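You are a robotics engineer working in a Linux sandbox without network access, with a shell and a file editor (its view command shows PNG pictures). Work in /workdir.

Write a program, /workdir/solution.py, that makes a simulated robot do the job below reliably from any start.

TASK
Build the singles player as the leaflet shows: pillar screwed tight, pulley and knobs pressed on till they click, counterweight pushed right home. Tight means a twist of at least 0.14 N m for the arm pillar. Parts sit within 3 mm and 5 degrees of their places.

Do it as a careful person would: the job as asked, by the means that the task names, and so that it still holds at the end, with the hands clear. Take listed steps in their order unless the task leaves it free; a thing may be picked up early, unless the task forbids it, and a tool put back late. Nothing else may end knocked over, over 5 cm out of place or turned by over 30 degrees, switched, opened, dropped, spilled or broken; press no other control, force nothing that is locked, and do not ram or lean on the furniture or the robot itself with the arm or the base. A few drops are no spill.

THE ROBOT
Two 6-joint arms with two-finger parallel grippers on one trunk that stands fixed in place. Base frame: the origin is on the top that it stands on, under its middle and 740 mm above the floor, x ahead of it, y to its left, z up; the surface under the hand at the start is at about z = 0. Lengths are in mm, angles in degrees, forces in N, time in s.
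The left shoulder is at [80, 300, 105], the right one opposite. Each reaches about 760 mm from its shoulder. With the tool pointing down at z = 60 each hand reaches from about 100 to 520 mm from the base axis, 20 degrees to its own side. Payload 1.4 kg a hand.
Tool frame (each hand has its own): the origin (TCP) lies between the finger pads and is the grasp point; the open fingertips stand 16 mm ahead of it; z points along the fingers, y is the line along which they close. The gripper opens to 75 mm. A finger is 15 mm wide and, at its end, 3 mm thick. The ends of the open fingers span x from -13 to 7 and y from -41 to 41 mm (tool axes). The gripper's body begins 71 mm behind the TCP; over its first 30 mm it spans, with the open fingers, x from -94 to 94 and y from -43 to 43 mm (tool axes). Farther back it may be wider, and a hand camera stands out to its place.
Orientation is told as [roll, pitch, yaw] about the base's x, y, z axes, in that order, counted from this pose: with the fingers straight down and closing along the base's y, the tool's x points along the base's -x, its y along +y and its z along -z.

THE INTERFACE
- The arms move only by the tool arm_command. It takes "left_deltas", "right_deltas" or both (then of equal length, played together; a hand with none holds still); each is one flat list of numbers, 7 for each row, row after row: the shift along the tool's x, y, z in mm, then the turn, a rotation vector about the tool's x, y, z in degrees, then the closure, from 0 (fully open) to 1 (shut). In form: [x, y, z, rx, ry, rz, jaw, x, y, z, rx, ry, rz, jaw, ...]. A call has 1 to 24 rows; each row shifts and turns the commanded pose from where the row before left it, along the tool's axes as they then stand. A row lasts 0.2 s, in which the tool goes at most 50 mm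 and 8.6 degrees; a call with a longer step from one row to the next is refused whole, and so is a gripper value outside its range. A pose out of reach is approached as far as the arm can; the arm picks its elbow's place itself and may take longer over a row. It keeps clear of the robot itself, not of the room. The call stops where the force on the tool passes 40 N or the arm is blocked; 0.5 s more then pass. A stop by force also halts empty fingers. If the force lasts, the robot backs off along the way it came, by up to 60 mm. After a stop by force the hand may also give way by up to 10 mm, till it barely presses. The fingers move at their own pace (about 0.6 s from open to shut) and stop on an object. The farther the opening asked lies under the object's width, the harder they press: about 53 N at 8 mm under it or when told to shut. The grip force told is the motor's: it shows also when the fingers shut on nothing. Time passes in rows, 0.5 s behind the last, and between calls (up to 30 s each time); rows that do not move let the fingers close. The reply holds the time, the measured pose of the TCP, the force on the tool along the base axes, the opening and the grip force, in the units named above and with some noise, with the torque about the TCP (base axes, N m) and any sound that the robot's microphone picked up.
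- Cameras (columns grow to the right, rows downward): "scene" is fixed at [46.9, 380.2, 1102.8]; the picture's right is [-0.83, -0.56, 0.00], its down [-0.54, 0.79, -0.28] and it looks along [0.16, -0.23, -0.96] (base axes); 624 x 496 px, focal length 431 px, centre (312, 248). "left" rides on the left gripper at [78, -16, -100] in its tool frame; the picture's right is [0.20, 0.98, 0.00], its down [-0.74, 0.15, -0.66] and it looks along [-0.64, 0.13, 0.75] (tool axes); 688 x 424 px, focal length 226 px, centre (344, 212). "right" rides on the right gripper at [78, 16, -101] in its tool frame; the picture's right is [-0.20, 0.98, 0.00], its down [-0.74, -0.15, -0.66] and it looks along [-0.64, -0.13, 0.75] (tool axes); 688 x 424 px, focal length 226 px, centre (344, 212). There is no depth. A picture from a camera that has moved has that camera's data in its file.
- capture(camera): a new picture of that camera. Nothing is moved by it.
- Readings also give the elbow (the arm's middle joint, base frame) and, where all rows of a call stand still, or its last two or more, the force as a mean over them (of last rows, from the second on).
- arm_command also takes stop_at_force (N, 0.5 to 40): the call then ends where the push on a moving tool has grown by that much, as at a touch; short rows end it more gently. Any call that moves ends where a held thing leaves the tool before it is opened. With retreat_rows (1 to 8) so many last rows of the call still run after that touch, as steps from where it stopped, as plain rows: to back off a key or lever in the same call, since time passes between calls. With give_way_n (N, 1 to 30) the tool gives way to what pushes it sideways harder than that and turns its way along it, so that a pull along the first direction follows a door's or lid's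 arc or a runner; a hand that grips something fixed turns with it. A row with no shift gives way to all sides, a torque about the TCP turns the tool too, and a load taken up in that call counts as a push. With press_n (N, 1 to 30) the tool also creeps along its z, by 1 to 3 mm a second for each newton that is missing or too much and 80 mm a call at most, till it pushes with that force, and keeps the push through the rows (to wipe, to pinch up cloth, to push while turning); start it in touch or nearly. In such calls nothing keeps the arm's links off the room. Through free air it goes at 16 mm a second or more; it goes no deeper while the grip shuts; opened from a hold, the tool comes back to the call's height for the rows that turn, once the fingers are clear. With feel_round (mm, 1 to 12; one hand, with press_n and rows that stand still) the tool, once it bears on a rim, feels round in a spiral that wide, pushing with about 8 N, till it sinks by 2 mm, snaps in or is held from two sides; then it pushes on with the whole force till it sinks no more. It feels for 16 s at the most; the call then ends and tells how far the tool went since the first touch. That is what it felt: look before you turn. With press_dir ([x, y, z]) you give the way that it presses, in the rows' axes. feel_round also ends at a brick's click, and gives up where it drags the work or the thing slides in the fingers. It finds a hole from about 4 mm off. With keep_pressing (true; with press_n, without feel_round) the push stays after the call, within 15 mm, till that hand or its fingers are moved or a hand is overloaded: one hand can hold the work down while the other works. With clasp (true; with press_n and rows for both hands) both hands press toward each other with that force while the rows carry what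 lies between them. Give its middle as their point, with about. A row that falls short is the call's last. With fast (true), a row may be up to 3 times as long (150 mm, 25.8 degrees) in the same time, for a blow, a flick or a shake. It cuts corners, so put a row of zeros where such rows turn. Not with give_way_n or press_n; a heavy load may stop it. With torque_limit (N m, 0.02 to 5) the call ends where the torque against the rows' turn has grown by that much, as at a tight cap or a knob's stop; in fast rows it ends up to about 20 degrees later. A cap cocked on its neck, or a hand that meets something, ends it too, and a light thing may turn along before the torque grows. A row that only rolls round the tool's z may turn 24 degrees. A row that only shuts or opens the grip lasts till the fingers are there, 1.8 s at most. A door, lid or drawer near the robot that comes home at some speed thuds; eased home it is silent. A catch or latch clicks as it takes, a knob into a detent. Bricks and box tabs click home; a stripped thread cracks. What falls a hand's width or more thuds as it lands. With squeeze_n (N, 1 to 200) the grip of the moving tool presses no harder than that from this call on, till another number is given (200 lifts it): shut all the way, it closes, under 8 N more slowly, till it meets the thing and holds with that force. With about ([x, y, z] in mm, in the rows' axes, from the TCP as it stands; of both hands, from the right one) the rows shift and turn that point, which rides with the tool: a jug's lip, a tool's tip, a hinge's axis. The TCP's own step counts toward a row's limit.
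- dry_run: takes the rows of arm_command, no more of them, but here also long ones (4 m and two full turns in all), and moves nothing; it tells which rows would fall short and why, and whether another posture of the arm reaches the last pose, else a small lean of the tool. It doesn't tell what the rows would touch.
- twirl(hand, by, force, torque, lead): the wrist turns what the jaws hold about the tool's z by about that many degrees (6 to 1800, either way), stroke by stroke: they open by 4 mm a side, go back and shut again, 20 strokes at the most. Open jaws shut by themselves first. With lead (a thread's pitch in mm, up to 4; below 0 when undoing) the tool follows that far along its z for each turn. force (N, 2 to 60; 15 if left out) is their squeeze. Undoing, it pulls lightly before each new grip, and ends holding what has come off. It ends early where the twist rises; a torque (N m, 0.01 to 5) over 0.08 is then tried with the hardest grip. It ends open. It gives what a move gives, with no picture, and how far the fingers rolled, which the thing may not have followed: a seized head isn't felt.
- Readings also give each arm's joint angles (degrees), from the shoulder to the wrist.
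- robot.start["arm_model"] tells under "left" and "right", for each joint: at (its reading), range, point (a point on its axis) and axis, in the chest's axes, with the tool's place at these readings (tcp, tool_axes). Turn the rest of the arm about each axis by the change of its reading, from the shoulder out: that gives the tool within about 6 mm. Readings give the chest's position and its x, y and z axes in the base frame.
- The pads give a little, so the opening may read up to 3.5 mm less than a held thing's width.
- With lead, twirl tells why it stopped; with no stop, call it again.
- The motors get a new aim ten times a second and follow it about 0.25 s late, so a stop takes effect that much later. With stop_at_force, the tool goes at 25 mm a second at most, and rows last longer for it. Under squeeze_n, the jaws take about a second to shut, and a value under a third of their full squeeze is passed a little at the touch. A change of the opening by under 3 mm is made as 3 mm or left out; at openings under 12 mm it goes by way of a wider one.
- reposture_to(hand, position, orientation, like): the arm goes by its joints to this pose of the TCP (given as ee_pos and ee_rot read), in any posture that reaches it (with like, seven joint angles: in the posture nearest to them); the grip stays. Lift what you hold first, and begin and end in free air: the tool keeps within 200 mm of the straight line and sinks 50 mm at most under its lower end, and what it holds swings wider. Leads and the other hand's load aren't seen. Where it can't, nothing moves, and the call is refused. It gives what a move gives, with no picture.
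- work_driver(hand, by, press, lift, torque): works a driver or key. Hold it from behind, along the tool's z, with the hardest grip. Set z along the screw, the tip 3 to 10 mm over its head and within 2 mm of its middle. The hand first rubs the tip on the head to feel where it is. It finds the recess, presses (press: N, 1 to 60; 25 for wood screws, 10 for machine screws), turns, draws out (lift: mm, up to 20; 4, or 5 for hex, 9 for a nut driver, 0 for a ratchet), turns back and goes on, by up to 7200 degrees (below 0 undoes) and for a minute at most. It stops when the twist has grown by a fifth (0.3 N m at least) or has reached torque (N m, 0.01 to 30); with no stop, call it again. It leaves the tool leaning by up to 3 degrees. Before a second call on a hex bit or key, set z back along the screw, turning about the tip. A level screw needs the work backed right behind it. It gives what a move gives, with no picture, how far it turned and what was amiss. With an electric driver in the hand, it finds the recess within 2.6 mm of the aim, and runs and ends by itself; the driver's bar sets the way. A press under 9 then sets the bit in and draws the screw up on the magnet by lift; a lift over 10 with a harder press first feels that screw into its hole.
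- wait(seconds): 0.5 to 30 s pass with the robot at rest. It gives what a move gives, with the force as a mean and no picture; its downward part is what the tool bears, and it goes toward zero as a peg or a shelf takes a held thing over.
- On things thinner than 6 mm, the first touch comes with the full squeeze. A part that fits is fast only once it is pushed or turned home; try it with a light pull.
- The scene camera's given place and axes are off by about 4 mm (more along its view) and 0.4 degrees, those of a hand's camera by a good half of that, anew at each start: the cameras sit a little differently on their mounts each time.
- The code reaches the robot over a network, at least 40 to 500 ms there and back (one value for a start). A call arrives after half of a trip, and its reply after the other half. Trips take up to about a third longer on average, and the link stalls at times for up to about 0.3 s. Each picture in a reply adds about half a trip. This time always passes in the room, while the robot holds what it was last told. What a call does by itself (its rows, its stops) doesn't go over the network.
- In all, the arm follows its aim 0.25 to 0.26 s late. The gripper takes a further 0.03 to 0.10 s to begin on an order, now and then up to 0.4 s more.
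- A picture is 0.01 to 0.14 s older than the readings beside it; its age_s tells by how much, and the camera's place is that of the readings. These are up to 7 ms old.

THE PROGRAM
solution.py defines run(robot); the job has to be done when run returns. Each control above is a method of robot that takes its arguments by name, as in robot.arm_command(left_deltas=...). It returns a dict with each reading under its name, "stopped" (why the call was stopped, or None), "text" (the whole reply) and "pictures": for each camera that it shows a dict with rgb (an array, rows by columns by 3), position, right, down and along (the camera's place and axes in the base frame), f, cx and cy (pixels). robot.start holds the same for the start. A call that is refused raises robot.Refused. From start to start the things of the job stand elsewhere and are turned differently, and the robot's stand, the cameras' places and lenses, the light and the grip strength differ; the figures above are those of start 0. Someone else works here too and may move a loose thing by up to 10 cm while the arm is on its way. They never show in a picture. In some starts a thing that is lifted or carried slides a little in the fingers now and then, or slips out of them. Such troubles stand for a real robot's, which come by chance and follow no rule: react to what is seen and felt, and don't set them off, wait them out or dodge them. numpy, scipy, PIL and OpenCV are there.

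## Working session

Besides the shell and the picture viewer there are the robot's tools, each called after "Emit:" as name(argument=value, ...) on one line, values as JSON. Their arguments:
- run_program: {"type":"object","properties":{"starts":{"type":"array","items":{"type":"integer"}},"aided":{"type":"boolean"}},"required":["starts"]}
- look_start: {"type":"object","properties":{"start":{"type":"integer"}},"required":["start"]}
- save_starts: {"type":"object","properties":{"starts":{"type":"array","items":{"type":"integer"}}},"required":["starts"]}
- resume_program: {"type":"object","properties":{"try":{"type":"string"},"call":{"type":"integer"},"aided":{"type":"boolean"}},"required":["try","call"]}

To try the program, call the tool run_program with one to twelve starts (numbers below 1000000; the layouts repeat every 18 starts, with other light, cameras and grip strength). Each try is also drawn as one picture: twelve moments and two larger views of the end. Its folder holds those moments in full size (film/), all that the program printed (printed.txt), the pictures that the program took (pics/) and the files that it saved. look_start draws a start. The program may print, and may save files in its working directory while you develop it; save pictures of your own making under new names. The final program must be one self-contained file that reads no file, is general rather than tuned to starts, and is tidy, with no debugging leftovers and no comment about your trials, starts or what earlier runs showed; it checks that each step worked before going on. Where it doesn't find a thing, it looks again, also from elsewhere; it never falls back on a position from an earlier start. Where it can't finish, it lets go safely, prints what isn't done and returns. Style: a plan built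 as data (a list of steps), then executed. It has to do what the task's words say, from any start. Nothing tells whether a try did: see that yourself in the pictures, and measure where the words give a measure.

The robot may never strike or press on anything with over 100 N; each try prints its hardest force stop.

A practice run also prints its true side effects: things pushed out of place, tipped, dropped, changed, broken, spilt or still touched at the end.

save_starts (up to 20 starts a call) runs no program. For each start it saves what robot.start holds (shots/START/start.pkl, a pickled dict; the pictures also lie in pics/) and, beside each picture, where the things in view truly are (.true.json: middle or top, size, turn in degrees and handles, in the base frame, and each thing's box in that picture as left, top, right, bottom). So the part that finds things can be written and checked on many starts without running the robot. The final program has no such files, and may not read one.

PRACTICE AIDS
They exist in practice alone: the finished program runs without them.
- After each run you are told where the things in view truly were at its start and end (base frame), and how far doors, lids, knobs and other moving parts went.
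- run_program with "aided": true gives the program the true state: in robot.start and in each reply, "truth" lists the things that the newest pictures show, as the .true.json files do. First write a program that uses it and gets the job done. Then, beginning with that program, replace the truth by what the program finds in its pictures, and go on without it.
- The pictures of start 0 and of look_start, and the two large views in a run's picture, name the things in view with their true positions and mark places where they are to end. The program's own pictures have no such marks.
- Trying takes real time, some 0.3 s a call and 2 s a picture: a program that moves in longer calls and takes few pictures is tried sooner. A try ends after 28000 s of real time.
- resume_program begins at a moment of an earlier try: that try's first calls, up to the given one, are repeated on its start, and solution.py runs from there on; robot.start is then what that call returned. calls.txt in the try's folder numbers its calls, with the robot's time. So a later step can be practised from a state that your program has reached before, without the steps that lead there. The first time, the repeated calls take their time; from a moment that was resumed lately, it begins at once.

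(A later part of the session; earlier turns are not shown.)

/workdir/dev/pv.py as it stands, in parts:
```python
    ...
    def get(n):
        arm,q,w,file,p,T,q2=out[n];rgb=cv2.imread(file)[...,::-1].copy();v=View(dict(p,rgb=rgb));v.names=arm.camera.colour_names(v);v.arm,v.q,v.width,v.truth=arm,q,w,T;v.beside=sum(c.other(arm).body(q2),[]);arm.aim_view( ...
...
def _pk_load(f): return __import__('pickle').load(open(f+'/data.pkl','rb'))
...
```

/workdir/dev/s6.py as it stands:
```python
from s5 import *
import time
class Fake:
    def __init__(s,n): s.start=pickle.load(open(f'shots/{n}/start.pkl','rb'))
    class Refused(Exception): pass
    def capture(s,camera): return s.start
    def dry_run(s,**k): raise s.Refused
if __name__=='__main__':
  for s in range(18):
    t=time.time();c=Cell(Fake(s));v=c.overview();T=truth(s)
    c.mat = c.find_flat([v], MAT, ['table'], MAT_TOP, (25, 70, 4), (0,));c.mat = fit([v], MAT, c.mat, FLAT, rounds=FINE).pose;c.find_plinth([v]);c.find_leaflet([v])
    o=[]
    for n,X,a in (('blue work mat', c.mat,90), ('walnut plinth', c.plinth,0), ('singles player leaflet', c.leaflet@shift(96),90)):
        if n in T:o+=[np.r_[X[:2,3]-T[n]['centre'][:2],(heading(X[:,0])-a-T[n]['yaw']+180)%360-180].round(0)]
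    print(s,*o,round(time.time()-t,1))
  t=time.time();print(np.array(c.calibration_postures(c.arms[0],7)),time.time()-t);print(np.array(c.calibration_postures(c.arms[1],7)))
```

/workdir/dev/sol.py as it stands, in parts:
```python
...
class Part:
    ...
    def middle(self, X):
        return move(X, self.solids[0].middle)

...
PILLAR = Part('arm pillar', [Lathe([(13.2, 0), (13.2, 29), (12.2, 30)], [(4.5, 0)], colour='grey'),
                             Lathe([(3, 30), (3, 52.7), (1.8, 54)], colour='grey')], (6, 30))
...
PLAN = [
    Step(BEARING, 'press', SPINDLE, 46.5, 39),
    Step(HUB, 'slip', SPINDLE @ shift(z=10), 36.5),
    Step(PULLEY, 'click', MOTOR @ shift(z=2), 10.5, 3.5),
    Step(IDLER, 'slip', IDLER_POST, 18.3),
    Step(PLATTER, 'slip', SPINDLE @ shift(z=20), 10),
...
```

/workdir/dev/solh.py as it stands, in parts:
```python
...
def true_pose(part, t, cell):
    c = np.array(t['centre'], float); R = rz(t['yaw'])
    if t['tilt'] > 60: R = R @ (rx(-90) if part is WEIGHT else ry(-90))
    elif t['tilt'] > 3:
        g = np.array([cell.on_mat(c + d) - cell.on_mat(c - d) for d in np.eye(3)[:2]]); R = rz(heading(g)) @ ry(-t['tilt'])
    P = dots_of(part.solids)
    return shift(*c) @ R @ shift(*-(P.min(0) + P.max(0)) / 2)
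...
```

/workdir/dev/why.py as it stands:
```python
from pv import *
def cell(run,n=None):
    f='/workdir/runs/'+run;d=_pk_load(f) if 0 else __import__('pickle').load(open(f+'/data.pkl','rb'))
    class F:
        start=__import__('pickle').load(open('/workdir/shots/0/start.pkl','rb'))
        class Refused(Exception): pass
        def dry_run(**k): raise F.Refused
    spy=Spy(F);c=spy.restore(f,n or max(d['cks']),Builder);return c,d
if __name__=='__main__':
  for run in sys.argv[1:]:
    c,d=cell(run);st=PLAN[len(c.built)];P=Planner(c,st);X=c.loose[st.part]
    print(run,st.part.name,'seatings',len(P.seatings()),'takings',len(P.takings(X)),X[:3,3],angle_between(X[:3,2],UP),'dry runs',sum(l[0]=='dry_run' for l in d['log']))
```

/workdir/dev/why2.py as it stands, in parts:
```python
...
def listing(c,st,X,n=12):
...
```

```bash
cd /workdir && for s in 58 61 62 75; do echo "== $s"; grep -n -A12 -E "DROPPED arm pillar" runs/023_start$s/log.txt | cut -c1-220 | tail -16; done; cat dev/s9.py | cut -c1-220; cat dev/dx.py | cut -c1-250
```

```text
== 58
172-[1419 t909] study pillar merit [0.79 0.71] change [ 0.  -0.3 -3.3 -0.7  0.   0. ] at [216. -35.  21.] 90  TRUE [209.0, -46.0, 21.0] yaw -37.0 tilt 90
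173-[1423 t914] grasp right lean 45 width -1.2 miss [-1.4  0.  -0.1 -0.1 -0.4  0. ]
174-[1425 t916]   held sup 0.68 314 slid [ 0.1 -0.7  0.4  0.   0.1  0. ] 
175:[1430 t926] DROPPED arm pillar 23 of 26 [442.  44.  97.]
176-[1430 t926] TROUBLE arm pillar dropped on purpose
177-[1433 t929]   seat sup [0.63] [0.1 1.  1.4 0.3 0.5 0. ]
178-[1433 t929] check pillar merit [0.   0.28] GONE fast False  TRUE rel[-49.6 -25.4 -16. ] yaw 62.0 tilt 90 plinth [369.0, 141.0] -84.0
179-[1433 t929] TROUBLE arm pillar the arm pillar is not in its place
180-[1446 t965] find arm pillar 4 0.72 [416.  86.  59.] 90  TRUE rel[-49.6 -25.4 -16. ] yaw 62.0 tilt 90
181-[1446 t965] TROUBLE arm pillar no hand can get at the arm pillar
182-[1459 t1002] find arm pillar 4 0.67 [418.  89.  59.] 90  TRUE rel[-49.6 -25.4 -16. ] yaw 62.0 tilt 90
183-[1459 t1002] TROUBLE arm pillar no hand can get at the arm pillar
184-[1474 t1056] find arm pillar 4 0.64 [417.  89.  59.] 90  TRUE rel[-49.6 -25.4 -16. ] yaw 62.0 tilt 90
185-[1474 t1056] TROUBLE arm pillar no hand can get at the arm pillar
186-[1487 t1105] find arm pillar 4 0.69 [417.  88.  59.] 90  TRUE rel[-49.6 -25.4 -16. ] yaw 62.0 tilt 90
187-[1487 t1105] TROUBLE arm pillar no hand can get at the arm pillar
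== 61
146:[466 t874] DROPPED arm pillar 6 of 26 [ 530. -247.  124.]
147-[466 t874] TROUBLE arm pillar dropped on purpose
148-[477 t910] find arm pillar 3 0.69 [ 316. -379.   21.] 90  TRUE [522.0, -255.0, 13.0] yaw -180.0 tilt 90
149-[477 t910] TROUBLE arm pillar no hand can get at the arm pillar
150-[491 t960] find arm pillar 4 0.6 [ 520. -268.   13.] 90  TRUE [522.0, -255.0, 13.0] yaw -180.0 tilt 90
151-[491 t960] TROUBLE arm pillar no hand can get at the arm pillar
152-[502 t1014] find arm pillar 3 0.62 [ 523. -268.   13.] 90  TRUE [522.0, -255.0, 13.0] yaw -180.0 tilt 90
153-[502 t1014] TROUBLE arm pillar no hand can get at the arm pillar
154-[514 t1062] find arm pillar 3 0.57 [ 523. -266.   13.] 90  TRUE [522.0, -255.0, 13.0] yaw -180.0 tilt 90
155-[514 t1062] TROUBLE arm pillar no hand can get at the arm pillar
156-FAILED arm pillar no hand can get at the arm pillar
157-== checkpoint 515: built 6
158-[515 t1068] plan arm rest right final cost [0. 0.] q [-12.  35.  76.  64.  87. -12.] [ 29.  10. 103.  63.  92.  31.]
== 62
129:[415 t584] DROPPED arm pillar 18 of 33 [ 336. -151.  121.]
130-[415 t584] TROUBLE arm pillar dropped on purpose
131-[432 t631] find arm pillar 4 0.66 [555. -40.  13.] 90  TRUE [387.0, -225.0, 59.0] yaw -173.0 tilt 90
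132-[435 t631] TROUBLE arm pillar no hand can get at the arm pillar
133-[442 t664] find arm pillar 2 0.53 [554. -96.  13.] 90  TRUE [387.0, -225.0, 59.0] yaw -173.0 tilt 90
134-[479 t779] find arm pillar 14 0.58 [555. -60.  13.] 90  TRUE [387.0, -225.0, 59.0] yaw -173.0 tilt 90
135-[482 t779] TROUBLE arm pillar no hand can get at the arm pillar
136-[488 t804] find arm pillar 2 0.64 [556. -45.  13.] 90  TRUE [387.0, -225.0, 59.0] yaw -173.0 tilt 90
137-[491 t804] TROUBLE arm pillar no hand can get at the arm pillar
138-[498 t831] find arm pillar 2 0.65 [556. -40.  13.] 90  TRUE [387.0, -225.0, 59.0] yaw -173.0 tilt 90
139-[501 t831] TROUBLE arm pillar no hand can get at the arm pillar
140-FAILED arm pillar no hand can get at the arm pillar
141-== checkpoint 502: built 6
== 75
93-[383 t667] study pillar merit [0.88 0.82] change [ 0.  -2.  -4.7  0.2  0.   0. ] at [ 425. -165.   21.] 90  TRUE [410.0, -161.0, 21.0] yaw -114.0 tilt 90
94-[388 t674] grasp left lean 45 width -1.6 miss [-0.1  0.2 -0.3 -0.4 -0.2  0. ]
95-[390 t676]   held sup 0.84 301 slid [ 0.1  0.6 -0.5  0.   0.1  0. ] 
96:[394 t685] DROPPED arm pillar 12 of 28 [318.  13. 107.]
97-[394 t685] TROUBLE arm pillar dropped on purpose
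98-[405 t714] find arm pillar 4 0.82 [395.  -8.  21.] 90  TRUE [385.0, -16.0, 21.0] yaw -51.0 tilt 90
99-[412 t714] TROUBLE arm pillar no hand can get at the arm pillar
100-[425 t761] find arm pillar 4 0.82 [394.  -9.  21.] 90  TRUE [385.0, -16.0, 21.0] yaw -51.0 tilt 90
101-[432 t761] TROUBLE arm pillar no hand can get at the arm pillar
102-[444 t803] find arm pillar 4 0.83 [394.  -8.  21.] 90  TRUE [385.0, -16.0, 21.0] yaw -51.0 tilt 90
103-[451 t803] TROUBLE arm pillar no hand can get at the arm pillar
104-[459 t827] find arm pillar 3 0.8 [396.  -7.  21.] 90  TRUE [385.0, -16.0, 21.0] yaw -51.0 tilt 90
105-[466 t827] TROUBLE arm pillar no hand can get at the arm pillar
106-FAILED arm pillar no hand can get at the arm pillar
107-== checkpoint 467: built 2
108-[503 t833] plan arm rest right final cost [0.1 0.2] q [ 11.   9. 114.  36.  93.  11.] [75. 42. 56. 60. 88.  0.]
from s6 import *
def world(s):
    c=Builder(Fake(s));T=truth(s);true_fix(c,T)
    for p in PARTS:
        if p.name in T:
            X=true_pose(p,T[p.name],c);c.loose[p]=X if 3<T[p.name]['tilt']<60 or p is WEIGHT else c.laid(p,X,p.middle(X))
    return c
def lean(h): T=h.tool;return int(round(np.degrees(np.arcsin(T[2,0]))))
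if __name__=='__main__':
  for s in map(int,sys.argv[1:]):
    c=world(s);out=[];t=time.time()
    for st in PLAN:
        o=st.part.name.split()[-1][:5]+':'
        if st.part in c.loose:
          for n in range(4):
            try: a,b,fin=Planner(c,st).next_carry(c.loose[st.part])
            except Trouble as e: o+='!!'+str(e);break
            o+=f'{a.arm.name[0].upper()}{lean(a)}/{lean(b)}'+('' if fin else f'@{b.pose[0,3]:.0f},{b.pose[1,3]:.0f}>')
            if fin:break
            X=b.pose;c.loose[st.part]=c.laid(st.part,untilted(squared(st.part,X) if X[2,2]<.7 else X),st.part.middle(X))
          try:
            if st.how=='squeeze': h=Planner(c,st).pinch(19);o+=f'+{h.arm.name[0]}{lean(h)}'
            if st.how=='screw': h=Planner(c,st).strokes();o+=f'+{h[0].arm.name[0]}{lean(h[0])}x{len(h)}'
          except Trouble as e: o+='!!'+str(e)
          del c.loose[st.part]
        c.built.append(st);out.append(o)
    print(s,*out,round(time.time()-t))
"""replays the searches for a part in a logged run: dx.py run name [max]"""
from pv import *
from why import cell
import time
run,name=sys.argv[1:3];most=int(sys.argv[3]) if len(sys.argv)>3 else 4
part=next(p for p in PARTS if name in p.name);c0,get,out,d=views_of(run);prev=0;ims=[];k=0
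for l in open(f'/workdir/runs/{run}/log.txt'):
    m=re.match(r'\[(\d+) t',l)
    if not m: continue
    n=int(m[1])
    if f'find {part.name}' in l and n>min(d['cks']) and k<most:
        c,_=cell(run,max(x for x in d['cks'] if x<=n));c.loose.pop(part,None);k+=1
        views=[get(i) for i in out if prev<i<=n]
        if not views: continue
        t=views[-1].truth[part.name];hint=np.array(t['centre'])+(15,-20,30) if len(views)<8 else None
        spots=c.open_spots();spots=spots[norm(spots-hint*(1,1,0))<160] if hint is not None else spots
        chart=Chart(c,views,spots);chart.blank([s for p,X in c.loose.items() for s in placed(p.solids,X)])
        t0=time.time();r=c.find(part,views,chart,hint);D=dots_of(part.solids)
        if r.pose is None: print(n,'none');continue
        print(n,len(views),'merit',round(r.merit,2),round(r.support,2),'err',(move(r.pose,(D.min(0)+D.max(0))/2)-t['centre']).round(0),'tilt',round(angle_between(r.pose[:3,2],UP)),t['tilt'],'t',round(time.time()-t0),end=' ')
        if r.merit>PLAUSIBLE:
            c.loose[part]=r.pose;st=PLAN[PARTS.index(part)]
            try: a,b,fin=Planner(c,st).next_carry(r.pose);print(a.arm.name,round(a.cost,1),a.ease,round(b.cost,1),fin,end='')
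            except Trouble as e: print(e,end='')
        print()
        v=c.nearest_views(views,np.array(t['centre'])+(0,0,10))[:1];ims+=[tile(x,placed(part.solids,r.pose),np.array(t['centre']),half=100,sc=2) for x in v]
    if n>prev and ('find' in l or 'TROUBLE' in l): prev=n
sheet(ims)
```

View /workdir/runs/023_start75/film.png

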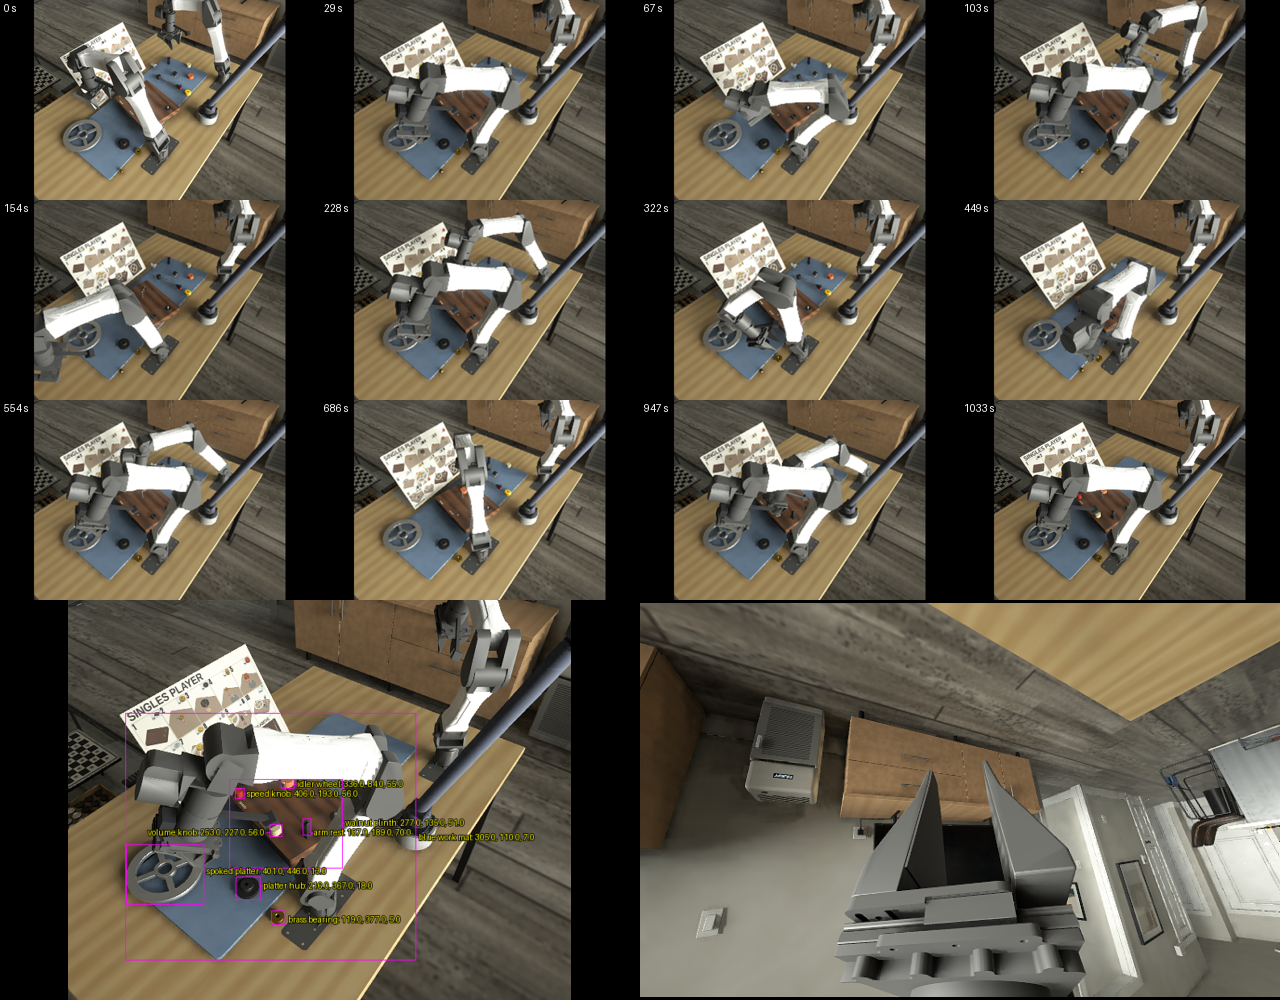

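```bash
cd /workdir && export OMP_NUM_THREADS=1 OPENBLAS_NUM_THREADS=1 && cat > dev/t1.py <<'EOF'
from why2 import *
from why import cell
from pv import _pk_load
def truth_at(run,n):
    d=_pk_load('/workdir/runs/'+run);T={}
    for i,(nm,k,r,p) in enumerate(d['log'][:n]):
        for t in r.get('truth') or []: T[t['name']]=t
    return d,T
def scene(run,n):
    d,T=truth_at(run,n);c,_=cell(run,max(x for x in d['cks'] if x<=n));st=PLAN[len(c.built)] if 0 else None
    return c,T
if __name__=='__main__':
  for run,n in (('023_start58',1459),('023_start61',502),('023_start62',490),('023_start75',430)):
    c,T=scene(run,n);t=T['arm pillar'];X=true_pose(PILLAR,t,c);print(run,t,PILLAR.middle(X).round(),X[:3,2].round(2),c.leaflet[:3,3].round(),c.mat[:3,3].round())
    c.loose[PILLAR]=X
    listing(c,PLAN[6],X,5)
EOF
python3 dev/t1.py
```

```text
023_start58 {'name': 'arm pillar', 'centre': [407.0, 94.0, 59.0], 'size': [26.0, 26.0, 54.0], 'yaw': 62.0, 'tilt': 90, 'foot_top_z': [42.0, 76.0]} [413. 105.  59.] [-0.47 -0.88  0.  ] [540. 176.   0.] [354. 159.   8.]
arm pillar 94
   -4.7 right 345 45.0 [-3.7  2.4 13.4 20.  50. ] [40. 36. 81. 25. 64. -6.] 0.26
   -5.0 left 15 60.0 [-4.   3.9 20.  20.  50. ] [ 40.  18.  97.  54. 123. 101.] -0.26
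   -5.0 right 15 60.0 [-4.   3.9 20.  20.  50. ] [ 51.  39.  69.  42.  97. -17.] -0.26
   -5.4 left 195 -120.0 [-4.4  4.   7.8 20.  50. ] [ 22.  17. 100.  51.  59. -99.] 0.26
   -5.5 right 345 52.5 [-4.5  2.3 20.  20.  50. ] [41. 42. 67. 41. 65. -9.] 0.26
023_start61 {'name': 'arm pillar', 'centre': [522.0, -255.0, 13.0], 'size': [26.0, 26.0, 54.0], 'yaw': -180.0, 'tilt': 90, 'foot_top_z': [-4.0, 30.0]} [ 510. -255.   13.] [1. 0. 0.] [528. -91.   0.] [354. -40.   8.]
arm pillar 32
   -1.7 right 180 -127.5 [-0.7  5.5  3.4 20.  50. ] [  6.  23. 107.  14.  93.   7.] -0.0
   -2.1 right 180 -112.5 [-1.1  5.5 10.3 20.  50. ] [ 5. 34. 85. 41. 91.  7.] -0.0
   -2.8 right 180 -120.0 [-1.8  5.5 19.4 20.  50. ] [ 6. 26. 98. 28. 92.  7.] -0.0
   -4.4 right 165 -112.5 [-3.4  2.6  7.2 20.  50. ] [ 11.  37.  82.  43. 107.   7.] -0.26
   -4.4 right 195 -112.5 [-3.4  2.6  9.3 20.  50. ] [-1. 34. 87. 38. 75.  7.] 0.26
023_start62 {'name': 'arm pillar', 'centre': [387.0, -225.0, 59.0], 'size': [26.0, 26.0, 54.0], 'yaw': -173.0, 'tilt': 90, 'foot_top_z': [42.0, 76.0]} [ 375. -226.   59.] [0.99 0.12 0.  ] [ 547. -235.    0.] [ 357. -238.    8.]
arm pillar 50
   -5.1 right 180 -90.0 [-4.1  5.5 20.  20.  50. ] [11. 24. 90. 68. 89.  3.] -0.0
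   -5.3 right 165 -90.0 [-4.3  3.2 20.  20.  50. ] [ 18.  27.  87.  71. 103.  10.] -0.26
   -5.5 right 165 -105.0 [-4.5  2.3 20.  20.  50. ] [ 20.  13. 105.  53. 106.   8.] -0.26
   -5.6 right 180 -120.0 [-4.6  5.5 14.1 20.  50. ] [ 13.  -5. 125.  32.  92.   4.] -0.0
   -5.7 right 195 -112.5 [-4.7  2.7 20.  20.  50. ] [  4.   3. 117.  39.  74.   2.] 0.26
023_start75 {'name': 'arm pillar', 'centre': [385.0, -16.0, 21.0], 'size': [26.0, 26.0, 54.0], 'yaw': -51.0, 'tilt': 90, 'foot_top_z': [7.0, 35.0]} [393. -25.  21.] [-0.63  0.78  0.  ] [483.  95.   0.] [305. 109.   8.]
arm pillar 109
   3.5 right 180 -120.0 [ 6.2  5.5 20.  20.  50. ] [ 32.  41.  71.  74.  59. -97.] -0.0
   1.5 right 0 90.0 [ 2.5  5.5 20.  20.  50. ] [33. 39. 74. 68. 89. 86.] 0.0
   1.1 right 0 97.5 [ 2.1  5.5 20.  20.  50. ] [31. 41. 74. 68. 82. 83.] 0.0
   0.9 right 0 75.0 [ 1.9  5.5 16.9 20.  50. ] [ 39.  38.  74.  69. 104.  92.] 0.0
   0.9 right 180 -105.0 [ 1.9  5.5 20.  20.  50. ] [ 39.  38.  74.  69.  74. -88.] -0.0
```

```bash
cd /workdir && sed -n '90,160p;250,330p' runs/023_start67/log.txt | cut -c1-200
```

```text
[286 t568] DROPPED spoked platter 15 of 18 [319. 265. 108.]
[286 t568] TROUBLE spoked platter dropped on purpose
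[289 t572]   seat sup [0.61] [ 0.2  0.2  0.3 -0.1  0.   0.1]
[289 t572] check platter merit [0.75 0.69] [-2.1  4.5  4.  -4.1 -7.4  1.7] fast False  TRUE rel[-6.4  3.6  8. ] yaw -9.0 tilt 8 plinth [358.0, 252.0] -11.0
[295 t576]   seat sup [0.74] [ 0.7 -0.5  0.2 -0.1 -0.1 -0.1]
[295 t576] check platter merit [0.7  0.61] [-2.5  4.5  4.2 -3.4 -7.5  1.9] fast False  TRUE rel[-6.4  3.6  8. ] yaw -9.0 tilt 8 plinth [358.0, 252.0] -11.0
[298 t583] grasp left lean 15 width -0.4 miss [ 0.4 -1.4  0.9  0.2  0.3 -0.3]
    [301] push 12 short 5.6 miss [ 2.5  4.5 -4.  -0.2 -1.1 -0.2] f [-2.5, -0.3, 15.4]
[304 t590]   held sup 0.72 827 slid [ 0.6  0.  -4.6  0.5  0.2 -0.2]  TRUE rel[-6.4  3.6 18. ] yaw -10.0 tilt 1
[304 t590]   seat sup [0.76] [ 1.   0.   0.8 -0.3 -0.1  0. ]
    [305] creep 14.5 True short 13.4 lateral [ 2.6 -1.5 -0.4] rot [0.1 0.9 0. ]
[306 t592]   held sup 0.75 827 slid [ 0.7  0.4 -4.7  0.9  0.3 -0.3]  TRUE rel[-3.5 -1.  14. ] yaw -10.0 tilt 2
[306 t592]   seat sup [0.75] [ 0.9 -0.5  0.9  0.  -0.2 -0.1]
    [310] creep 7.5 False short 10.9 lateral [ 0.4 -0.4 -0.1] rot [0.4 1.2 0.3]
   [312] arm_command press_n=8 feel_round=9 : the left tool went since the first touch: [-0.7, 0.5, -0.1]
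    [315] push 4 short 3.7 miss [-0.4 -0.7 -3.   0.2 -0.3 -0.1] f [1.2, 1.3, 8.9]
[315 t622] enter 3.7 of 10
    [318] push 12 short 4.3 miss [-0.3  0.  -2.5 -0.1 -0.3 -0.2] f [1.0, 0.1, 13.6]
[321 t630]   held sup 0.75 834 slid [ 0.7  0.5 -4.8  1.   0.5 -0.4]  TRUE rel[-0.3 -1.4 15. ] yaw -10.0 tilt 1
[321 t630]   seat sup [0.74] [ 1.1  0.   0.8 -0.2 -0.2  0.1]
    [325] creep 14.5 False short 16.4 lateral [-0.9  0.5  0.1] rot [-0.2  0.  -0.5]
[326 t635]   held sup 0.76 837 slid [ 0.7  0.5 -4.8  1.1  0.6 -0.5]  TRUE rel[ 0.5 -0.2 16. ] yaw -10.0 tilt 0
[326 t635]   seat sup [0.75] [ 0.8  0.6  0.6 -0.1  0.   0.1]
    [331] creep 7.5 True short 6.2 lateral [-0.7  0.1  0.1] rot [ 0.1  2.3 -0.2]
    [333] push 4 short 4.0 miss [-1.1 -1.1 -3.4  0.1 -0.2  0. ] f [2.5, 0.9, 7.6]
[333 t644] enter 4.0 of 10
    [336] push 12 short 4.6 miss [-0.4 -1.2 -2.8  0.  -0.1  0. ] f [-0.1, 1.4, 12.8]
[339 t652]   held sup 0.76 838 slid [ 0.7  0.5 -4.8  1.1  0.7 -0.5]  TRUE rel[ 0.5 -0.2 15. ] yaw -10.0 tilt 1
[339 t652]   seat sup [0.76] [ 1.  -0.8  1.  -0.1 -0.2  0. ]
    [343] creep 14.5 True short 12.9 lateral [ 0.3 -0.6 -0.1] rot [0.6 1.  0. ]
[344 t658]   held sup 0.76 827 slid [ 0.7  0.5 -4.8  1.2  0.7 -0.5]  TRUE rel[-0.5 -0.4 13. ] yaw -10.0 tilt 1
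[344 t658]   seat sup [0.73] [ 0.8  0.2  0.5 -0.2 -0.2  0.2]
    [349] creep 7.5 True short 8.1 lateral [-1.2  0.1  0.2] rot [ 0.7  2.  -0.2]
    [351] push 4 short 3.8 miss [-1.  -2.  -3.5  0.2  0.  -0.2] f [0.3, 2.4, 6.7]
[351 t668] enter 3.8 of 10
    [354] push 12 short 4.3 miss [-0.7 -2.1 -2.5  0.1  0.   0.1] f [-1.1, 1.2, 14.0]
[357 t675]   held sup 0.77 827 slid [ 0.7  0.6 -4.8  1.2  0.8 -0.6]  TRUE rel[-0.5 -0.4 15. ] yaw -10.0 tilt 1
[357 t675]   seat sup [0.75] [ 1.1 -0.7  1.1 -0.1 -0.2 -0.1]
    [359] creep 14.5 True short 13.3 lateral [ 0.1 -0.8  0. ] rot [-0.2  0.9 -0.1]
[360 t679]   held sup 0.77 825 slid [ 0.7  0.5 -4.8  1.2  0.8 -0.6]  TRUE rel[-0.9 -3.5 13. ] yaw -10.0 tilt 1
[360 t679]   seat sup [0.75] [ 1.  -0.4  1.2  0.  -0.3 -0.1]
    [363] creep 7.5 True short 6.5 lateral [-0.9  0.4  0.1] rot [-0.5  2.4 -0.2]
    [365] push 4 short 3.4 miss [-0.6  1.7 -2.9 -0.1 -0.2 -0.1] f [0.4, 0.3, 6.5]
[365 t686] enter 3.4 of 10
    [368] push 12 short 4.0 miss [-0.4  0.5 -2.3  0.  -0.2  0. ] f [0.9, 1.2, 13.5]
[371 t694]   held sup 0.76 831 slid [ 0.6  0.5 -4.8  1.1  0.8 -0.6]  TRUE rel[-1.3 -1.6 16. ] yaw -10.0 tilt 0
[371 t694]   seat sup [0.73] [ 1.3  0.1  0.7 -0.1 -0.1  0. ]
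    [373] creep 14.5 True short 14.3 lateral [-1.2  0.1  0.2] rot [0.  0.7 0.1]
[374 t697]   held sup 0.76 836 slid [ 0.6  0.6 -4.8  1.1  0.9 -0.6]  TRUE rel[ 2.6 -0.8 15. ] yaw -10.0 tilt 1
[374 t697]   seat sup [0.76] [ 0.9  0.4  0.6  0.  -0.1  0.2]
    [380] creep 7.5 False short 11.4 lateral [-0.8  0.   0.1] rot [0.1 1.6 0.2]
   [382] arm_command press_n=8 feel_round=9 : the left tool went since the first touch: [0.1, -0.3, -3.7]
    [385] push 4 short 5.8 miss [-5.1  0.1 -4.4 -0.1 -0.3 -0.1] f [1.6, -1.8, 9.8]
[385 t728] enter 5.8 of 10
[388 t731]   held sup 0.76 885 slid [-3.4  0.5 -4.6  0.3 18.5 -3.4]  TRUE rel[ 5.6 -0.2 16. ] yaw -7.0 tilt 18
[388 t731]   seat sup [0.77] [ 1.2  0.3  1.  -0.3 -0.1  0.1]
    [392] creep 14.5 True short 14.9 lateral [ 0.1 -0.3 -0.1] rot [ 0.4 -0.1  0.1]
[393 t739]   held sup 0.76 873 slid [-3.4  0.5 -4.6  0.3 18.5 -3.4]  TRUE rel[-2.5 -0.8 15. ] yaw -11.0 tilt 0
[393 t739]   seat sup [0.71] [1.2 0.3 0.8 0.  0.3 0.9]
    [398] creep 7.5 True short 6.5 lateral [-0.8  0.3  0.4] rot [ 1.   0.3 -0.3]
    [400] push 4 short 5.2 miss [-2.3 -1.1 -4.   0.2 -0.3 -0.1] f [-0.7, 3.3, 8.8]
   [402] arm_command press_n=8 feel_round=9 : the left tool went since the first touch: [0.4, 0.9, -0.7]
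    [405] push 4 short 5.3 miss [-3.2 -0.7 -3.5  0.3 -0.3 -0.3] f [-2.7, 2.4, 9.9]
[405 t772] enter 5.3 of 10
[407 t775] TROUBLE spoked platter the spoked platter does not go on
[410 t781]   held sup 0.74 882 slid [-3.5  0.5 -4.6  0.3 18.9 -3.4] 
    [417] push 3 short 7.5 miss [-4.9  4.7 -5.8 -0.3 -0.3  0. ] f [-3.7, -3.2, 0.5]
[421 t796] study platter merit [0.84 0.79] change [ 2.1 -0.3  0.1  0.  -0.1  0.2] at [315. 514.  13.] 0  TRUE [310.0, 513.0, 13.0] yaw -8.0 tilt 0
[421 t796] plan spoked platter left final cost [0. 0.] q [-39.  17. 106.  50.  83. -42.] [  2.  -2. 115.  65.  95.  86.]
[423 t799] study platter merit [0.87 0.81] change [-2.6  0.9 -0.1  0.   0.   0.1] at [312. 515.  13.] 0  TRUE [310.0, 513.0, 13.0] yaw -8.0 tilt 0
[427 t806] grasp left lean 8 width -0.4 miss [-0.7  0.5 -0.2  0.  -0.2  0. ]
[714 t1372] study rest merit [0.88 0.82] change [-12.8  -4.9   0.    0.    0.   -0.8] at [ 459. -100.   28.] 0  TRUE [451.0, -89.0, 32.0] yaw -90.0 tilt 0
[714 t1372] plan arm rest left final cost [0.6 1.1] q [ 52.  44.  68.  35. 121.  48.] [  -1.   33.   75.   81.   44. -100.]
[717 t1380] study rest merit [0.66 0.63] change [ 10.8   3.1   0.    0.    0.  -86.7] at [456. -89.  28.] 0  TRUE [451.0, -89.0, 32.0] yaw -90.0 tilt 0
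[717 t1380] plan arm rest left final cost [0.4 0.4] q [ 40.  53.  46.  57.  66. -37.] [  6.  29.  78.  74.  58. -90.]
[722 t1392] study rest merit [0.89 0.83] change [ 1.6  2.3  0.   0.   0.  87.3] at [455. -92.  28.] 0  TRUE [451.0, -89.0, 32.0] yaw -90.0 tilt 0
[722 t1392] plan arm rest left final cost [0.6 1.1] q [ 52.  42.  71.  34. 122.  49.] [  -1.   33.   75.   81.   44. -100.]
[725 t1400] study rest merit [0.86 0.84] change [-4.6  0.   0.   0.   0.  -1.3] at [455. -87.  28.] 0  TRUE [451.0, -89.0, 32.0] yaw -90.0 tilt 0
[727 t1405] TROUBLE arm rest the fingers have come down on something
[729 t1409] plan arm rest left final cost [0.3 0.4] q [ 48.  53.  47.  56. 109.  48.] [  6.  29.  78.  74.  58. -90.]
[731 t1412] study rest merit [0.9  0.87] change [-0.8 -0.8  0.   0.   0.   2.8] at [456. -88.  28.] 0  TRUE [451.0, -89.0, 32.0] yaw -87.0 tilt 0
[739 t1423] grasp left lean 30 width -0.5 miss [ 1.2  0.6  1.  -0.3  0.   0. ]
[741 t1426]   held sup 0.85 105 slid [ 0.4  0.7 -0.8  0.   0.   0. ] 
[744 t1434]   held sup 0.77 114 slid [ 0.5  0.6 -1.2  0.   0.   0. ]  TRUE rel[-2.7  6.2 26. ] yaw 170.0 tilt 1
[744 t1434]   seat sup [0.78] [ 2.6 -0.8  2.1 -0.3 -0.6  0.3]
    [746] creep 16.2 True short 15.2 lateral [-0.5 -0.6  0.3] rot [ 0.1  0.1 -0.3]
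[747 t1438]   held sup 0.74 114 slid [ 0.7  0.5 -1.5  0.   0.   0. ]  TRUE rel[-1.1  3.4 17. ] yaw 170.0 tilt 0
[747 t1438]   seat sup [0.74] [ 2.3 -3.3  1.8 -0.4 -0.4 -0.1]
    [750] creep 9.2 False short 15.5 lateral [ 0.4  0.7 -0.2] rot [-0.4 -0.6  0.1]
   [752] arm_command press_n=8 feel_round=9 : the left tool went since the first touch: [0.8, 0.9, 0.1]
    [754] push 4 short -1.6 miss [-0.1 -0.3  1.9 -0.2 -0.7  0.1] f [5.4, 1.3, 3.4]
[754 t1465] enter -1.6 of 11.7
[758 t1469]   seat sup [0.78] [-1.2 -0.2  0.3 -0.4 -0.3  0.1]
[758 t1469] check rest merit [0.66 0.66] [ 0.9  0.1  7.7  0.2 -0.4  3.9] fast False  TRUE rel[ 0.6 -0.3  0. ] yaw 169.0 tilt 0 plinth [358.0, 252.0] -11.0
[761 t1477]   seat sup [0.76] [-1.6  2.9  0.9 -0.2 -0.3 -0.3]
[761 t1477] check rest merit [0.74 0.71] [-0.2 -0.5  0.4  0.4  0.2  1.5] fast False  TRUE rel[ 0.6 -0.3  0. ] yaw 169.0 tilt 0 plinth [358.0, 252.0] -11.0
[767 t1486] grasp left lean 15 width -0.1 miss [ 1.  -0.3 -1.  -0.4 -0.1  0.2]
    [771] push 12 short -0.9 miss [ 2.2 -0.5  2.4  0.  -0.3  0.2] f [3.3, 0.3, 15.9]
[775 t1497]   seat sup [0.75] [-1.9  2.7  0.3 -0.2 -0.2 -0.3]
[775 t1497] check rest merit [0.72 0.69] [-0.4 -0.3  0.9  0.6  0.2  1.3] fast True  TRUE rel[ 0.6 -0.3  0. ] yaw 170.0 tilt 0 plinth [358.0, 252.0] -11.0
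== checkpoint 775: built 8
[775 t1497] plan tone arm left final cost [0.  0.1] q [33. 30. 88. 45. 90. 14.] [  1.  27.  77.  66. 100.  60.]
[777 t1501] study arm merit [0.85 0.79] change [0.  1.8 0.  0.  0.  0. ] at [418.  62.  19.] 0  TRUE [359.0, 56.0, 19.0] yaw -90.0 tilt 0
[781 t1508] grasp left lean 15 width -1.7 miss [-0.7  0.1 -0.4 -0.4 -0.4  0.3]
[783 t1509]   held sup 0.42 260 slid [-0.4  0.6 -0.1  0.   0.   0. ] 
   [785] arm_command : heard: thud
[787 t1517] DROPPED tone arm 8 of 15 [461. 210. 131.]
[787 t1517] TROUBLE tone arm dropped on purpose
[800 t1547] find tone arm 5 0.86 [432. 106.  19.] 0  TRUE [376.0, 92.0, 19.0] yaw -81.0 tilt 0
[818 t1547] plan tone arm left to [160.   0.   0.] cost [0.6 0.7] q [ 40.  23. 104.  35. 130.  73.] [ 75. -15. 152.  -4.  95.  13.]
[821 t1569] study arm merit [0.77 0.71] change [-3.4  2.2  0.   0.   0.   0.5] at [434. 110.  19.] 0  TRUE [376.0, 92.0, 19.0] yaw -81.0 tilt 0
[824 t1576] grasp left lean 45 width -1.1 miss [ 1.1  0.  -0.8  0.2  0.1  0.5]
[826 t1578]   held sup 0.82 311 slid [-0.6 -0.1 -1.5  0.  -0.5 -0.3] 
[828 t1584]   held sup 0.85 309 slid [-0.4 -0.2 -2.1 -1.9 -0.4 -2.4] 
    [832] push 3 short 0.8 miss [-2.  -1.1  0.8  0.2 -0.4  0. ] f [-0.2, 1.4, 5.8]
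[836 t1596] study arm merit [0.88 0.82] change [-1.7  2.3  0.   0.   0.   0.9] at [162.  -5.  11.] 0  TRUE [154.0, 53.0, 11.0] yaw -179.0 tilt 0
[839 t1596] plan tone arm left final cost [0.  0.1] q [ 71.  10. 117.  40.  77. -36.] [  1.  27.  77.  66. 100.  60.]
[841 t1602] study arm merit [0.87 0.82] change [ 1.8 -0.7  0.   0.   0.   0.1] at [160.  -4.  11.] 0  TRUE [154.0, 53.0, 11.0] yaw -179.0 tilt 0
[845 t1608] grasp left lean 15 width -1.6 miss [ 0.6  0.5 -0.1  0.1  0.2 -0.3]
[847 t1610]   held sup 0.52 297 slid [  6.5  -0.2  -3.5   0.4 -20.9   4.7] 
[850 t1620]   held sup 0.59 300 slid [  7.3  -0.4  -4.3   0.4 -20.9   4.7]  TRUE rel[-7.4 -4.2 35. ] yaw -19.0 tilt 0
[850 t1620]   seat sup [0.77] [-2.3  4.7  0.4  0.1  0.   0.3]
[850 t1620] TROUBLE tone arm the left arm cannot reach there
[854 t1631]   held sup 0.55 299 slid [  7.1  -0.3  -4.4   0.4 -20.9   4.7] 
    [861] push 3 short 9.7 miss [-0.2  0.  -9.8 -0.1  0.2  0.1] f [-0.6, -1.6, 4.9]
[865 t1646] study arm merit [0.88 0.82] change [-0.6  2.2  0.   0.   0.  -2.2] at [160.  -7.  11.] 0  TRUE [156.0, 49.0, 11.0] yaw 178.0 tilt 0
[872 t1646] plan tone arm left final cost [0.  0.1] q [ 72.  10. 117.  40.  77. -38.] [  0.  26.  77.  66. 100.  59.]
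[874 t1652] study arm merit [0.86 0.82] change [ 1.2  2.4  0.   0.   0.  -0.3] at [159.  -9.  11.] 0  TRUE [156.0, 49.0, 11.0] yaw 178.0 tilt 0
[877 t1657] grasp left lean 15 width -1.6 miss [ 0.5 -1.7  0.   0.2  0.   0.3]
[879 t1659]   held sup 0.42 261 slid [-1.   0.5 -0.5  0.   0.   0. ] 
[882 t1669]   held sup 0.57 262 slid [-1.1  0.3 -0.4  0.   0.   0. ]  TRUE rel[-8.4  0.7 36. ] yaw -17.0 tilt 0
[882 t1669]   seat sup [0.72] [-0.3  0.2  0.2  0.3  0.   0.1]
    [884] creep 28.5 True short 28.6 lateral [-0.5 -0.2  0.1] rot [-0.4 -0.3  0.1]
[885 t1672]   held sup 0.55 266 slid [-0.9 -0.4 -0.6  0.   0.1  0. ]  TRUE rel[-6.8  3.1 28. ] yaw -17.0 tilt 1
[885 t1672]   seat sup [0.72] [ 0.2 -2.2  1.   0.3  0.1 -0.3]
    [892] creep 21.5 True short 22.0 lateral [-1.   0.1  0.3] rot [-0.3  0.3 -0.2]
    [896] push 4 short -0.1 miss [ 0.3 -0.7  0.2  0.4 -0.2 -0.1] f [8.4, 0.2, 4.6]
[896 t1687] enter -0.1 of 24
[900 t1691]   seat sup [0.77] [-0.1 -2.2  0.4  0.2  0.  -0.2]
[900 t1691] check arm merit [0.85 0.83] [-0.1  0.4  0.5  1.1  0.5 -7.3] fast False  TRUE rel[-7.2 -0.1 -2. ] yaw -18.0 tilt 2 plinth [358.0, 252.0] -11.0
[902 t1694]   seat sup [0.78] [-0.4 -0.8  0.3  0.2  0.1 -0.1]
[902 t1694] check arm merit [0.86 0.85] [-0.1  0.5  0.3  1.2  0.4 -7.3] fast False  TRUE rel[-7.2 -0.1 -2. ] yaw -18.0 tilt 2 plinth [358.0, 252.0] -11.0
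[905 t1700] grasp left lean 16 width -1.7 miss [ 0.4 -1.4  0.   0.3  0.  -0.4]
    [909] push 12 short -1.2 miss [-0.9  1.1  3.5  0.3 -0.1 -0.1] f [-0.4, -1.0, 13.2]
[913 t1710]   seat sup [0.76] [-0.4  0.   0.6  0.3  0.   0. ]
[913 t1710] check arm merit [0.86 0.84] [-0.1  0.6  0.2  1.3  0.5 -8.2] fast True  TRUE rel[-8.4  0.7 -2. ] yaw -19.0 tilt 2 plinth [358.0, 252.0] -11.0
[915 t1713]   seat sup [0.77] [ 0.3 -2.3  0.4  0.2  0.  -0.2]
[915 t1713] check arm merit [0.85 0.83] [ 0.   0.5  0.3  1.3  0.4 -8.3] fast True  TRUE rel[-8.4  0.7 -2. ] yaw -19.0 tilt 2 plinth [358.0, 252.0] -11.0
[918 t1718] grasp left lean 16 width -1.5 miss [ 0.8  0.1 -0.6 -0.1 -0.1  0.3]
    [922] push 12 short -0.4 miss [-0.6  2.2  2.7  0.3  0.1  0.3] f [0.7, 0.1, 14.2]
[926 t1729]   seat sup [0.77] [-0.2  0.   0.5  0.3  0.   0. ]
[926 t1729] check arm merit [0.86 0.84] [ 0.   0.6  0.4  1.3  0.2 -7.4] fast True  TRUE rel[-7.4  0.9 -2. ] yaw -18.0 tilt 2 plinth [358.0, 252.0] -11.0
```

```bash
cd /workdir && sed -n '405,475p' runs/023_start67/log.txt | cut -c1-200
```

```text
[1101 t1983] grasp left lean 16 width -1.7 miss [-1.6 -0.7  0.4  0.3 -0.2  0.1]
    [1105] push 12 short -1.1 miss [ 1.5 -0.4  2.8  0.4 -0.1  0.2] f [1.2, 1.4, 14.3]
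[1109 t1994]   seat sup [0.76] [-0.1 -2.1 -0.2  0.2  0.1 -0.2]
[1109 t1994] check arm merit [0.85 0.84] [-0.2  0.6  0.3  1.3  0.6 -8.5] fast True  TRUE rel[-8.4  0.7 -2. ] yaw -19.0 tilt 2 plinth [358.0, 252.0] -11.0
[1111 t1997]   seat sup [0.78] [ 0.1 -0.4  1.6  0.2 -0.1 -0.1]
[1111 t1997] check arm merit [0.85 0.84] [-0.1  0.5  0.3  1.3  0.6 -8.5] fast True  TRUE rel[-8.4  0.7 -2. ] yaw -19.0 tilt 2 plinth [358.0, 252.0] -11.0
[1114 t2002] grasp left lean 16 width -1.7 miss [-1.2 -0.5  0.   0.3 -0.1 -0.1]
    [1118] push 12 short -0.9 miss [-0.4  0.8  3.1  0.2 -0.2  0.1] f [2.8, -0.4, 15.7]
[1122 t2013]   seat sup [0.76] [-0.2  0.1  0.6  0.2  0.1  0. ]
[1122 t2013] check arm merit [0.86 0.84] [-0.1  0.6  0.3  1.4  0.6 -8.3] fast True  TRUE rel[-8.4  0.7 -2. ] yaw -19.0 tilt 2 plinth [358.0, 252.0] -11.0
[1124 t2015]   seat sup [0.79] [ 0.4 -2.2  1.1  0.1  0.  -0.2]
[1124 t2015] check arm merit [0.86 0.85] [-0.1  0.6  0.1  1.2  0.4 -8.3] fast True  TRUE rel[-8.4  0.7 -2. ] yaw -19.0 tilt 2 plinth [358.0, 252.0] -11.0
[1131 t2026] grasp left lean 16 width -1.5 miss [ 0.1  0.9 -1.   0.5 -0.2  0.2]
    [1135] push 12 short -1.3 miss [ 0.3  2.3  3.2  0.5 -0.2  0.8] f [1.7, -1.0, 15.7]
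[1139 t2036]   seat sup [0.77] [-0.3  0.   0.5  0.2  0.1  0. ]
[1139 t2036] check arm merit [0.86 0.84] [-0.1  0.2  0.6  1.   0.6 -7.6] fast True  TRUE rel[-7.4  0.9 -2. ] yaw -18.0 tilt 2 plinth [358.0, 252.0] -11.0
[1141 t2039]   seat sup [0.77] [0.1 0.2 0.4 0.2 0.1 0.1]
[1141 t2039] check arm merit [0.84 0.83] [-0.1  0.5  0.5  1.2  0.2 -7.5] fast True  TRUE rel[-7.4  0.9 -2. ] yaw -18.0 tilt 2 plinth [358.0, 252.0] -11.0
[1145 t2046] grasp left lean 16 width -1.6 miss [ 0.4 -0.6  0.2  0.5  0.4 -0.5]
    [1149] push 12 short 0.0 miss [-0.1  0.9  2.1  0.3 -0.2 -0.1] f [0.4, -0.8, 14.7]
[1153 t2056]   seat sup [0.78] [-0.1 -0.1  0.5  0.3  0.1  0. ]
[1153 t2056] check arm merit [0.86 0.84] [-0.2  0.6  0.4  1.4  0.6 -7.5] fast True  TRUE rel[-7.4  0.9 -2. ] yaw -18.0 tilt 2 plinth [358.0, 252.0] -11.0
[1155 t2059]   seat sup [0.79] [ 0.2 -2.4  0.7  0.2  0.  -0.4]
[1155 t2059] check arm merit [0.85 0.84] [-0.1  0.5  0.3  1.3  0.5 -7.5] fast True  TRUE rel[-7.4  0.9 -2. ] yaw -18.0 tilt 2 plinth [358.0, 252.0] -11.0
[1159 t2066] grasp left lean 16 width -1.6 miss [ 0.7  0.5  0.5  0.   0.4 -0.4]
    [1163] push 12 short -0.4 miss [-0.1  1.8  2.5  0.1 -0.1  0. ] f [4.8, -0.7, 15.0]
[1167 t2076]   seat sup [0.78] [-0.1  0.3  0.2  0.3  0.   0. ]
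[1167 t2076] check arm merit [0.85 0.84] [-0.1  0.4  0.6  1.2  0.6 -7.2] fast True  TRUE rel[-7.4  0.9 -2. ] yaw -18.0 tilt 2 plinth [358.0, 252.0] -11.0
[1169 t2079]   seat sup [0.78] [-0.2  0.1  1.3  0.2 -0.1  0. ]
[1169 t2079] check arm merit [0.84 0.83] [ 0.   0.4  0.4  1.3  0.4 -7.3] fast True  TRUE rel[-7.4  0.9 -2. ] yaw -18.0 tilt 2 plinth [358.0, 252.0] -11.0
[1172 t2084] grasp left lean 16 width -1.7 miss [ 0.2 -2.   0.   0.3  0.   0. ]
    [1176] push 12 short -0.7 miss [-1.1  0.6  3.2  0.1 -0.1  0. ] f [2.6, -1.9, 16.3]
FAILED tone arm the left arm cannot reach there
== checkpoint 1179: built 8
== checkpoint 1179: built 8
[1179 t2095] plan volume knob left final cost [0. 0.] q [56. 39. 73. 51. 86.  2.] [ 22.  13. 103.  48.  87.   2.]
[1182 t2103] study knob merit [0.89 0.87] change [ 0.2 -2.2  0.   0.   0.   0. ] at [317. -91.  17.] 0  TRUE [316.0, -89.0, 17.0] yaw -90.0 tilt 0
[1189 t2113] grasp left lean 15 width -2.1 miss [ 0.1 -0.2 -0.9 -0.3 -0.4  0.2]
[1191 t2115]   held sup 0.8 146 slid [ 0.3  0.5 -0.6  0.   0.   0. ] 
[1193 t2119]   held sup 0.79 145 slid [ 0.5  0.5 -0.8  0.   0.   0. ]  TRUE rel[ -6.  -22.4  21. ] yaw -58.0 tilt 5
[1193 t2119]   seat sup [0.67] [ 1.5  2.5  1.7  0.1 -0.3 -0.2]
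    [1206] creep 13.5 False short 19.1 lateral [ 0.3  5.4 -0.1] rot [-0.5 -0.1 -0.6]
[1207 t2135]   held sup 0.79 147 slid [ 0.6  0.4 -0.9  0.   0.1  0. ]  TRUE [389.0, 169.0, 77.0] yaw -57.0 tilt 0
[1207 t2135]   seat sup [0.29 0.33 0.29 0.29 0.28 0.26 0.32] GONE
[1207 t2135] TROUBLE volume knob the plinth is not where it was
[1226 t2200]   held sup 0.82 147 slid [ 0.6  0.4 -1.1  0.1  0.1  0. ] 
    [1229] push 3 short -0.6 miss [-1.1  0.   0.9  0.1  0.   0.2] f [1.1, -2.3, 5.0]
[1233 t2210] study knob merit [0.88 0.86] change [2.2 0.9 0.  0.  0.  0. ] at [320. -91.  17.] 0  TRUE [317.0, -92.0, 17.0] yaw -90.0 tilt 0
[1233 t2210] plan volume knob left final cost [0. 0.] q [56. 39. 72. 51. 86.  2.] [ 10.  25.  86.  61. 101.  70.]
[1235 t2212] study knob merit [0.89 0.87] change [ 0.5 -0.1  0.   0.   0.   0. ] at [320. -91.  17.] 0  TRUE [317.0, -92.0, 17.0] yaw -90.0 tilt 0
[1243 t2223] grasp left lean 15 width -1.9 miss [0.1 0.3 0.4 0.4 0.1 0. ]
[1245 t2225]   held sup 0.81 143 slid [ 0.1  0.4 -0.5  0.   0.   0. ] 
[1248 t2234]   held sup 0.78 143 slid [ 0.4  0.3 -0.9  0.   0.   0. ]  TRUE rel[ 4.3 -2.9 43. ] yaw 25.0 tilt 4
[1248 t2234]   seat sup [0.73] [-0.6  2.4 -0.4 -0.3  0.4  0.4]
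    [1252] creep 13.5 False short 41.1 lateral [ 2.   3.5 -0.5] rot [ 1.3 -0.9  0.3]
[1253 t2240]   held sup 0.78 143 slid [ 0.6  0.3 -1.2  0.   0.   0. ]  TRUE rel[-6.1  1.2 42. ] yaw 24.0 tilt 2
[1253 t2240]   seat sup [0.74] [-0.2  2.  -0.9 -0.2  0.3  0.3]
    [1256] creep 6.5 False short 41.7 lateral [ 0.1 -1.6  0. ] rot [ 1.5 -0.8  0.5]
   [1258] arm_command press_n=8 feel_round=9 : the left tool went since the first touch: [2.7, -0.5, -0.4]
    [1261] push 4 short 40.3 miss [-14.7 -10.7 -37.5   1.   -0.7   0.1] f [-3.5, -1.4, 12.6]
[1261 t2268] enter 40.3 of 9
[1264 t2272]   held sup 0.8 143 slid [ 0.7  0.3 -1.5  0.   0.   0. ]  TRUE rel[18.5 -8.7 42. ] yaw 24.0 tilt 5
[1264 t2272]   seat sup [0.73] [-0.9  3.  -2.4 -0.1  0.5  0.4]
    [1271] creep 13.5 False short 43.8 lateral [-0.9 -2.9  0.2] rot [ 2.8 -1.   0.1]
[1272 t2281]   held sup 0.76 143 slid [ 0.8  0.3 -1.6  0.   0.   0. ]  TRUE rel[ 1.6 -1.4 42. ] yaw 23.0 tilt 3
[1272 t2281]   seat sup [0.72] [-0.1  2.7 -0.7 -0.2  0.3  0.4]
    [1275] creep 6.5 False short 41.9 lateral [ 0.3  0.4 -0.1] rot [ 1.7 -0.9 -0.1]
   [1277] arm_command press_n=8 feel_round=9 : the left tool went since the first touch: [1.7, 0.1, 0.0]
    [1280] push 4 short 40.4 miss [-12.5  -5.  -38.1   1.2  -0.7  -0.1] f [1.2, -1.7, 16.4]
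[1280 t2308] enter 40.4 of 9
[1283 t2312]   held sup 0.76 143 slid [ 0.9  0.3 -1.8  0.   0.   0. ]  TRUE rel[16.9 -6.4 42. ] yaw 23.0 tilt 7
```

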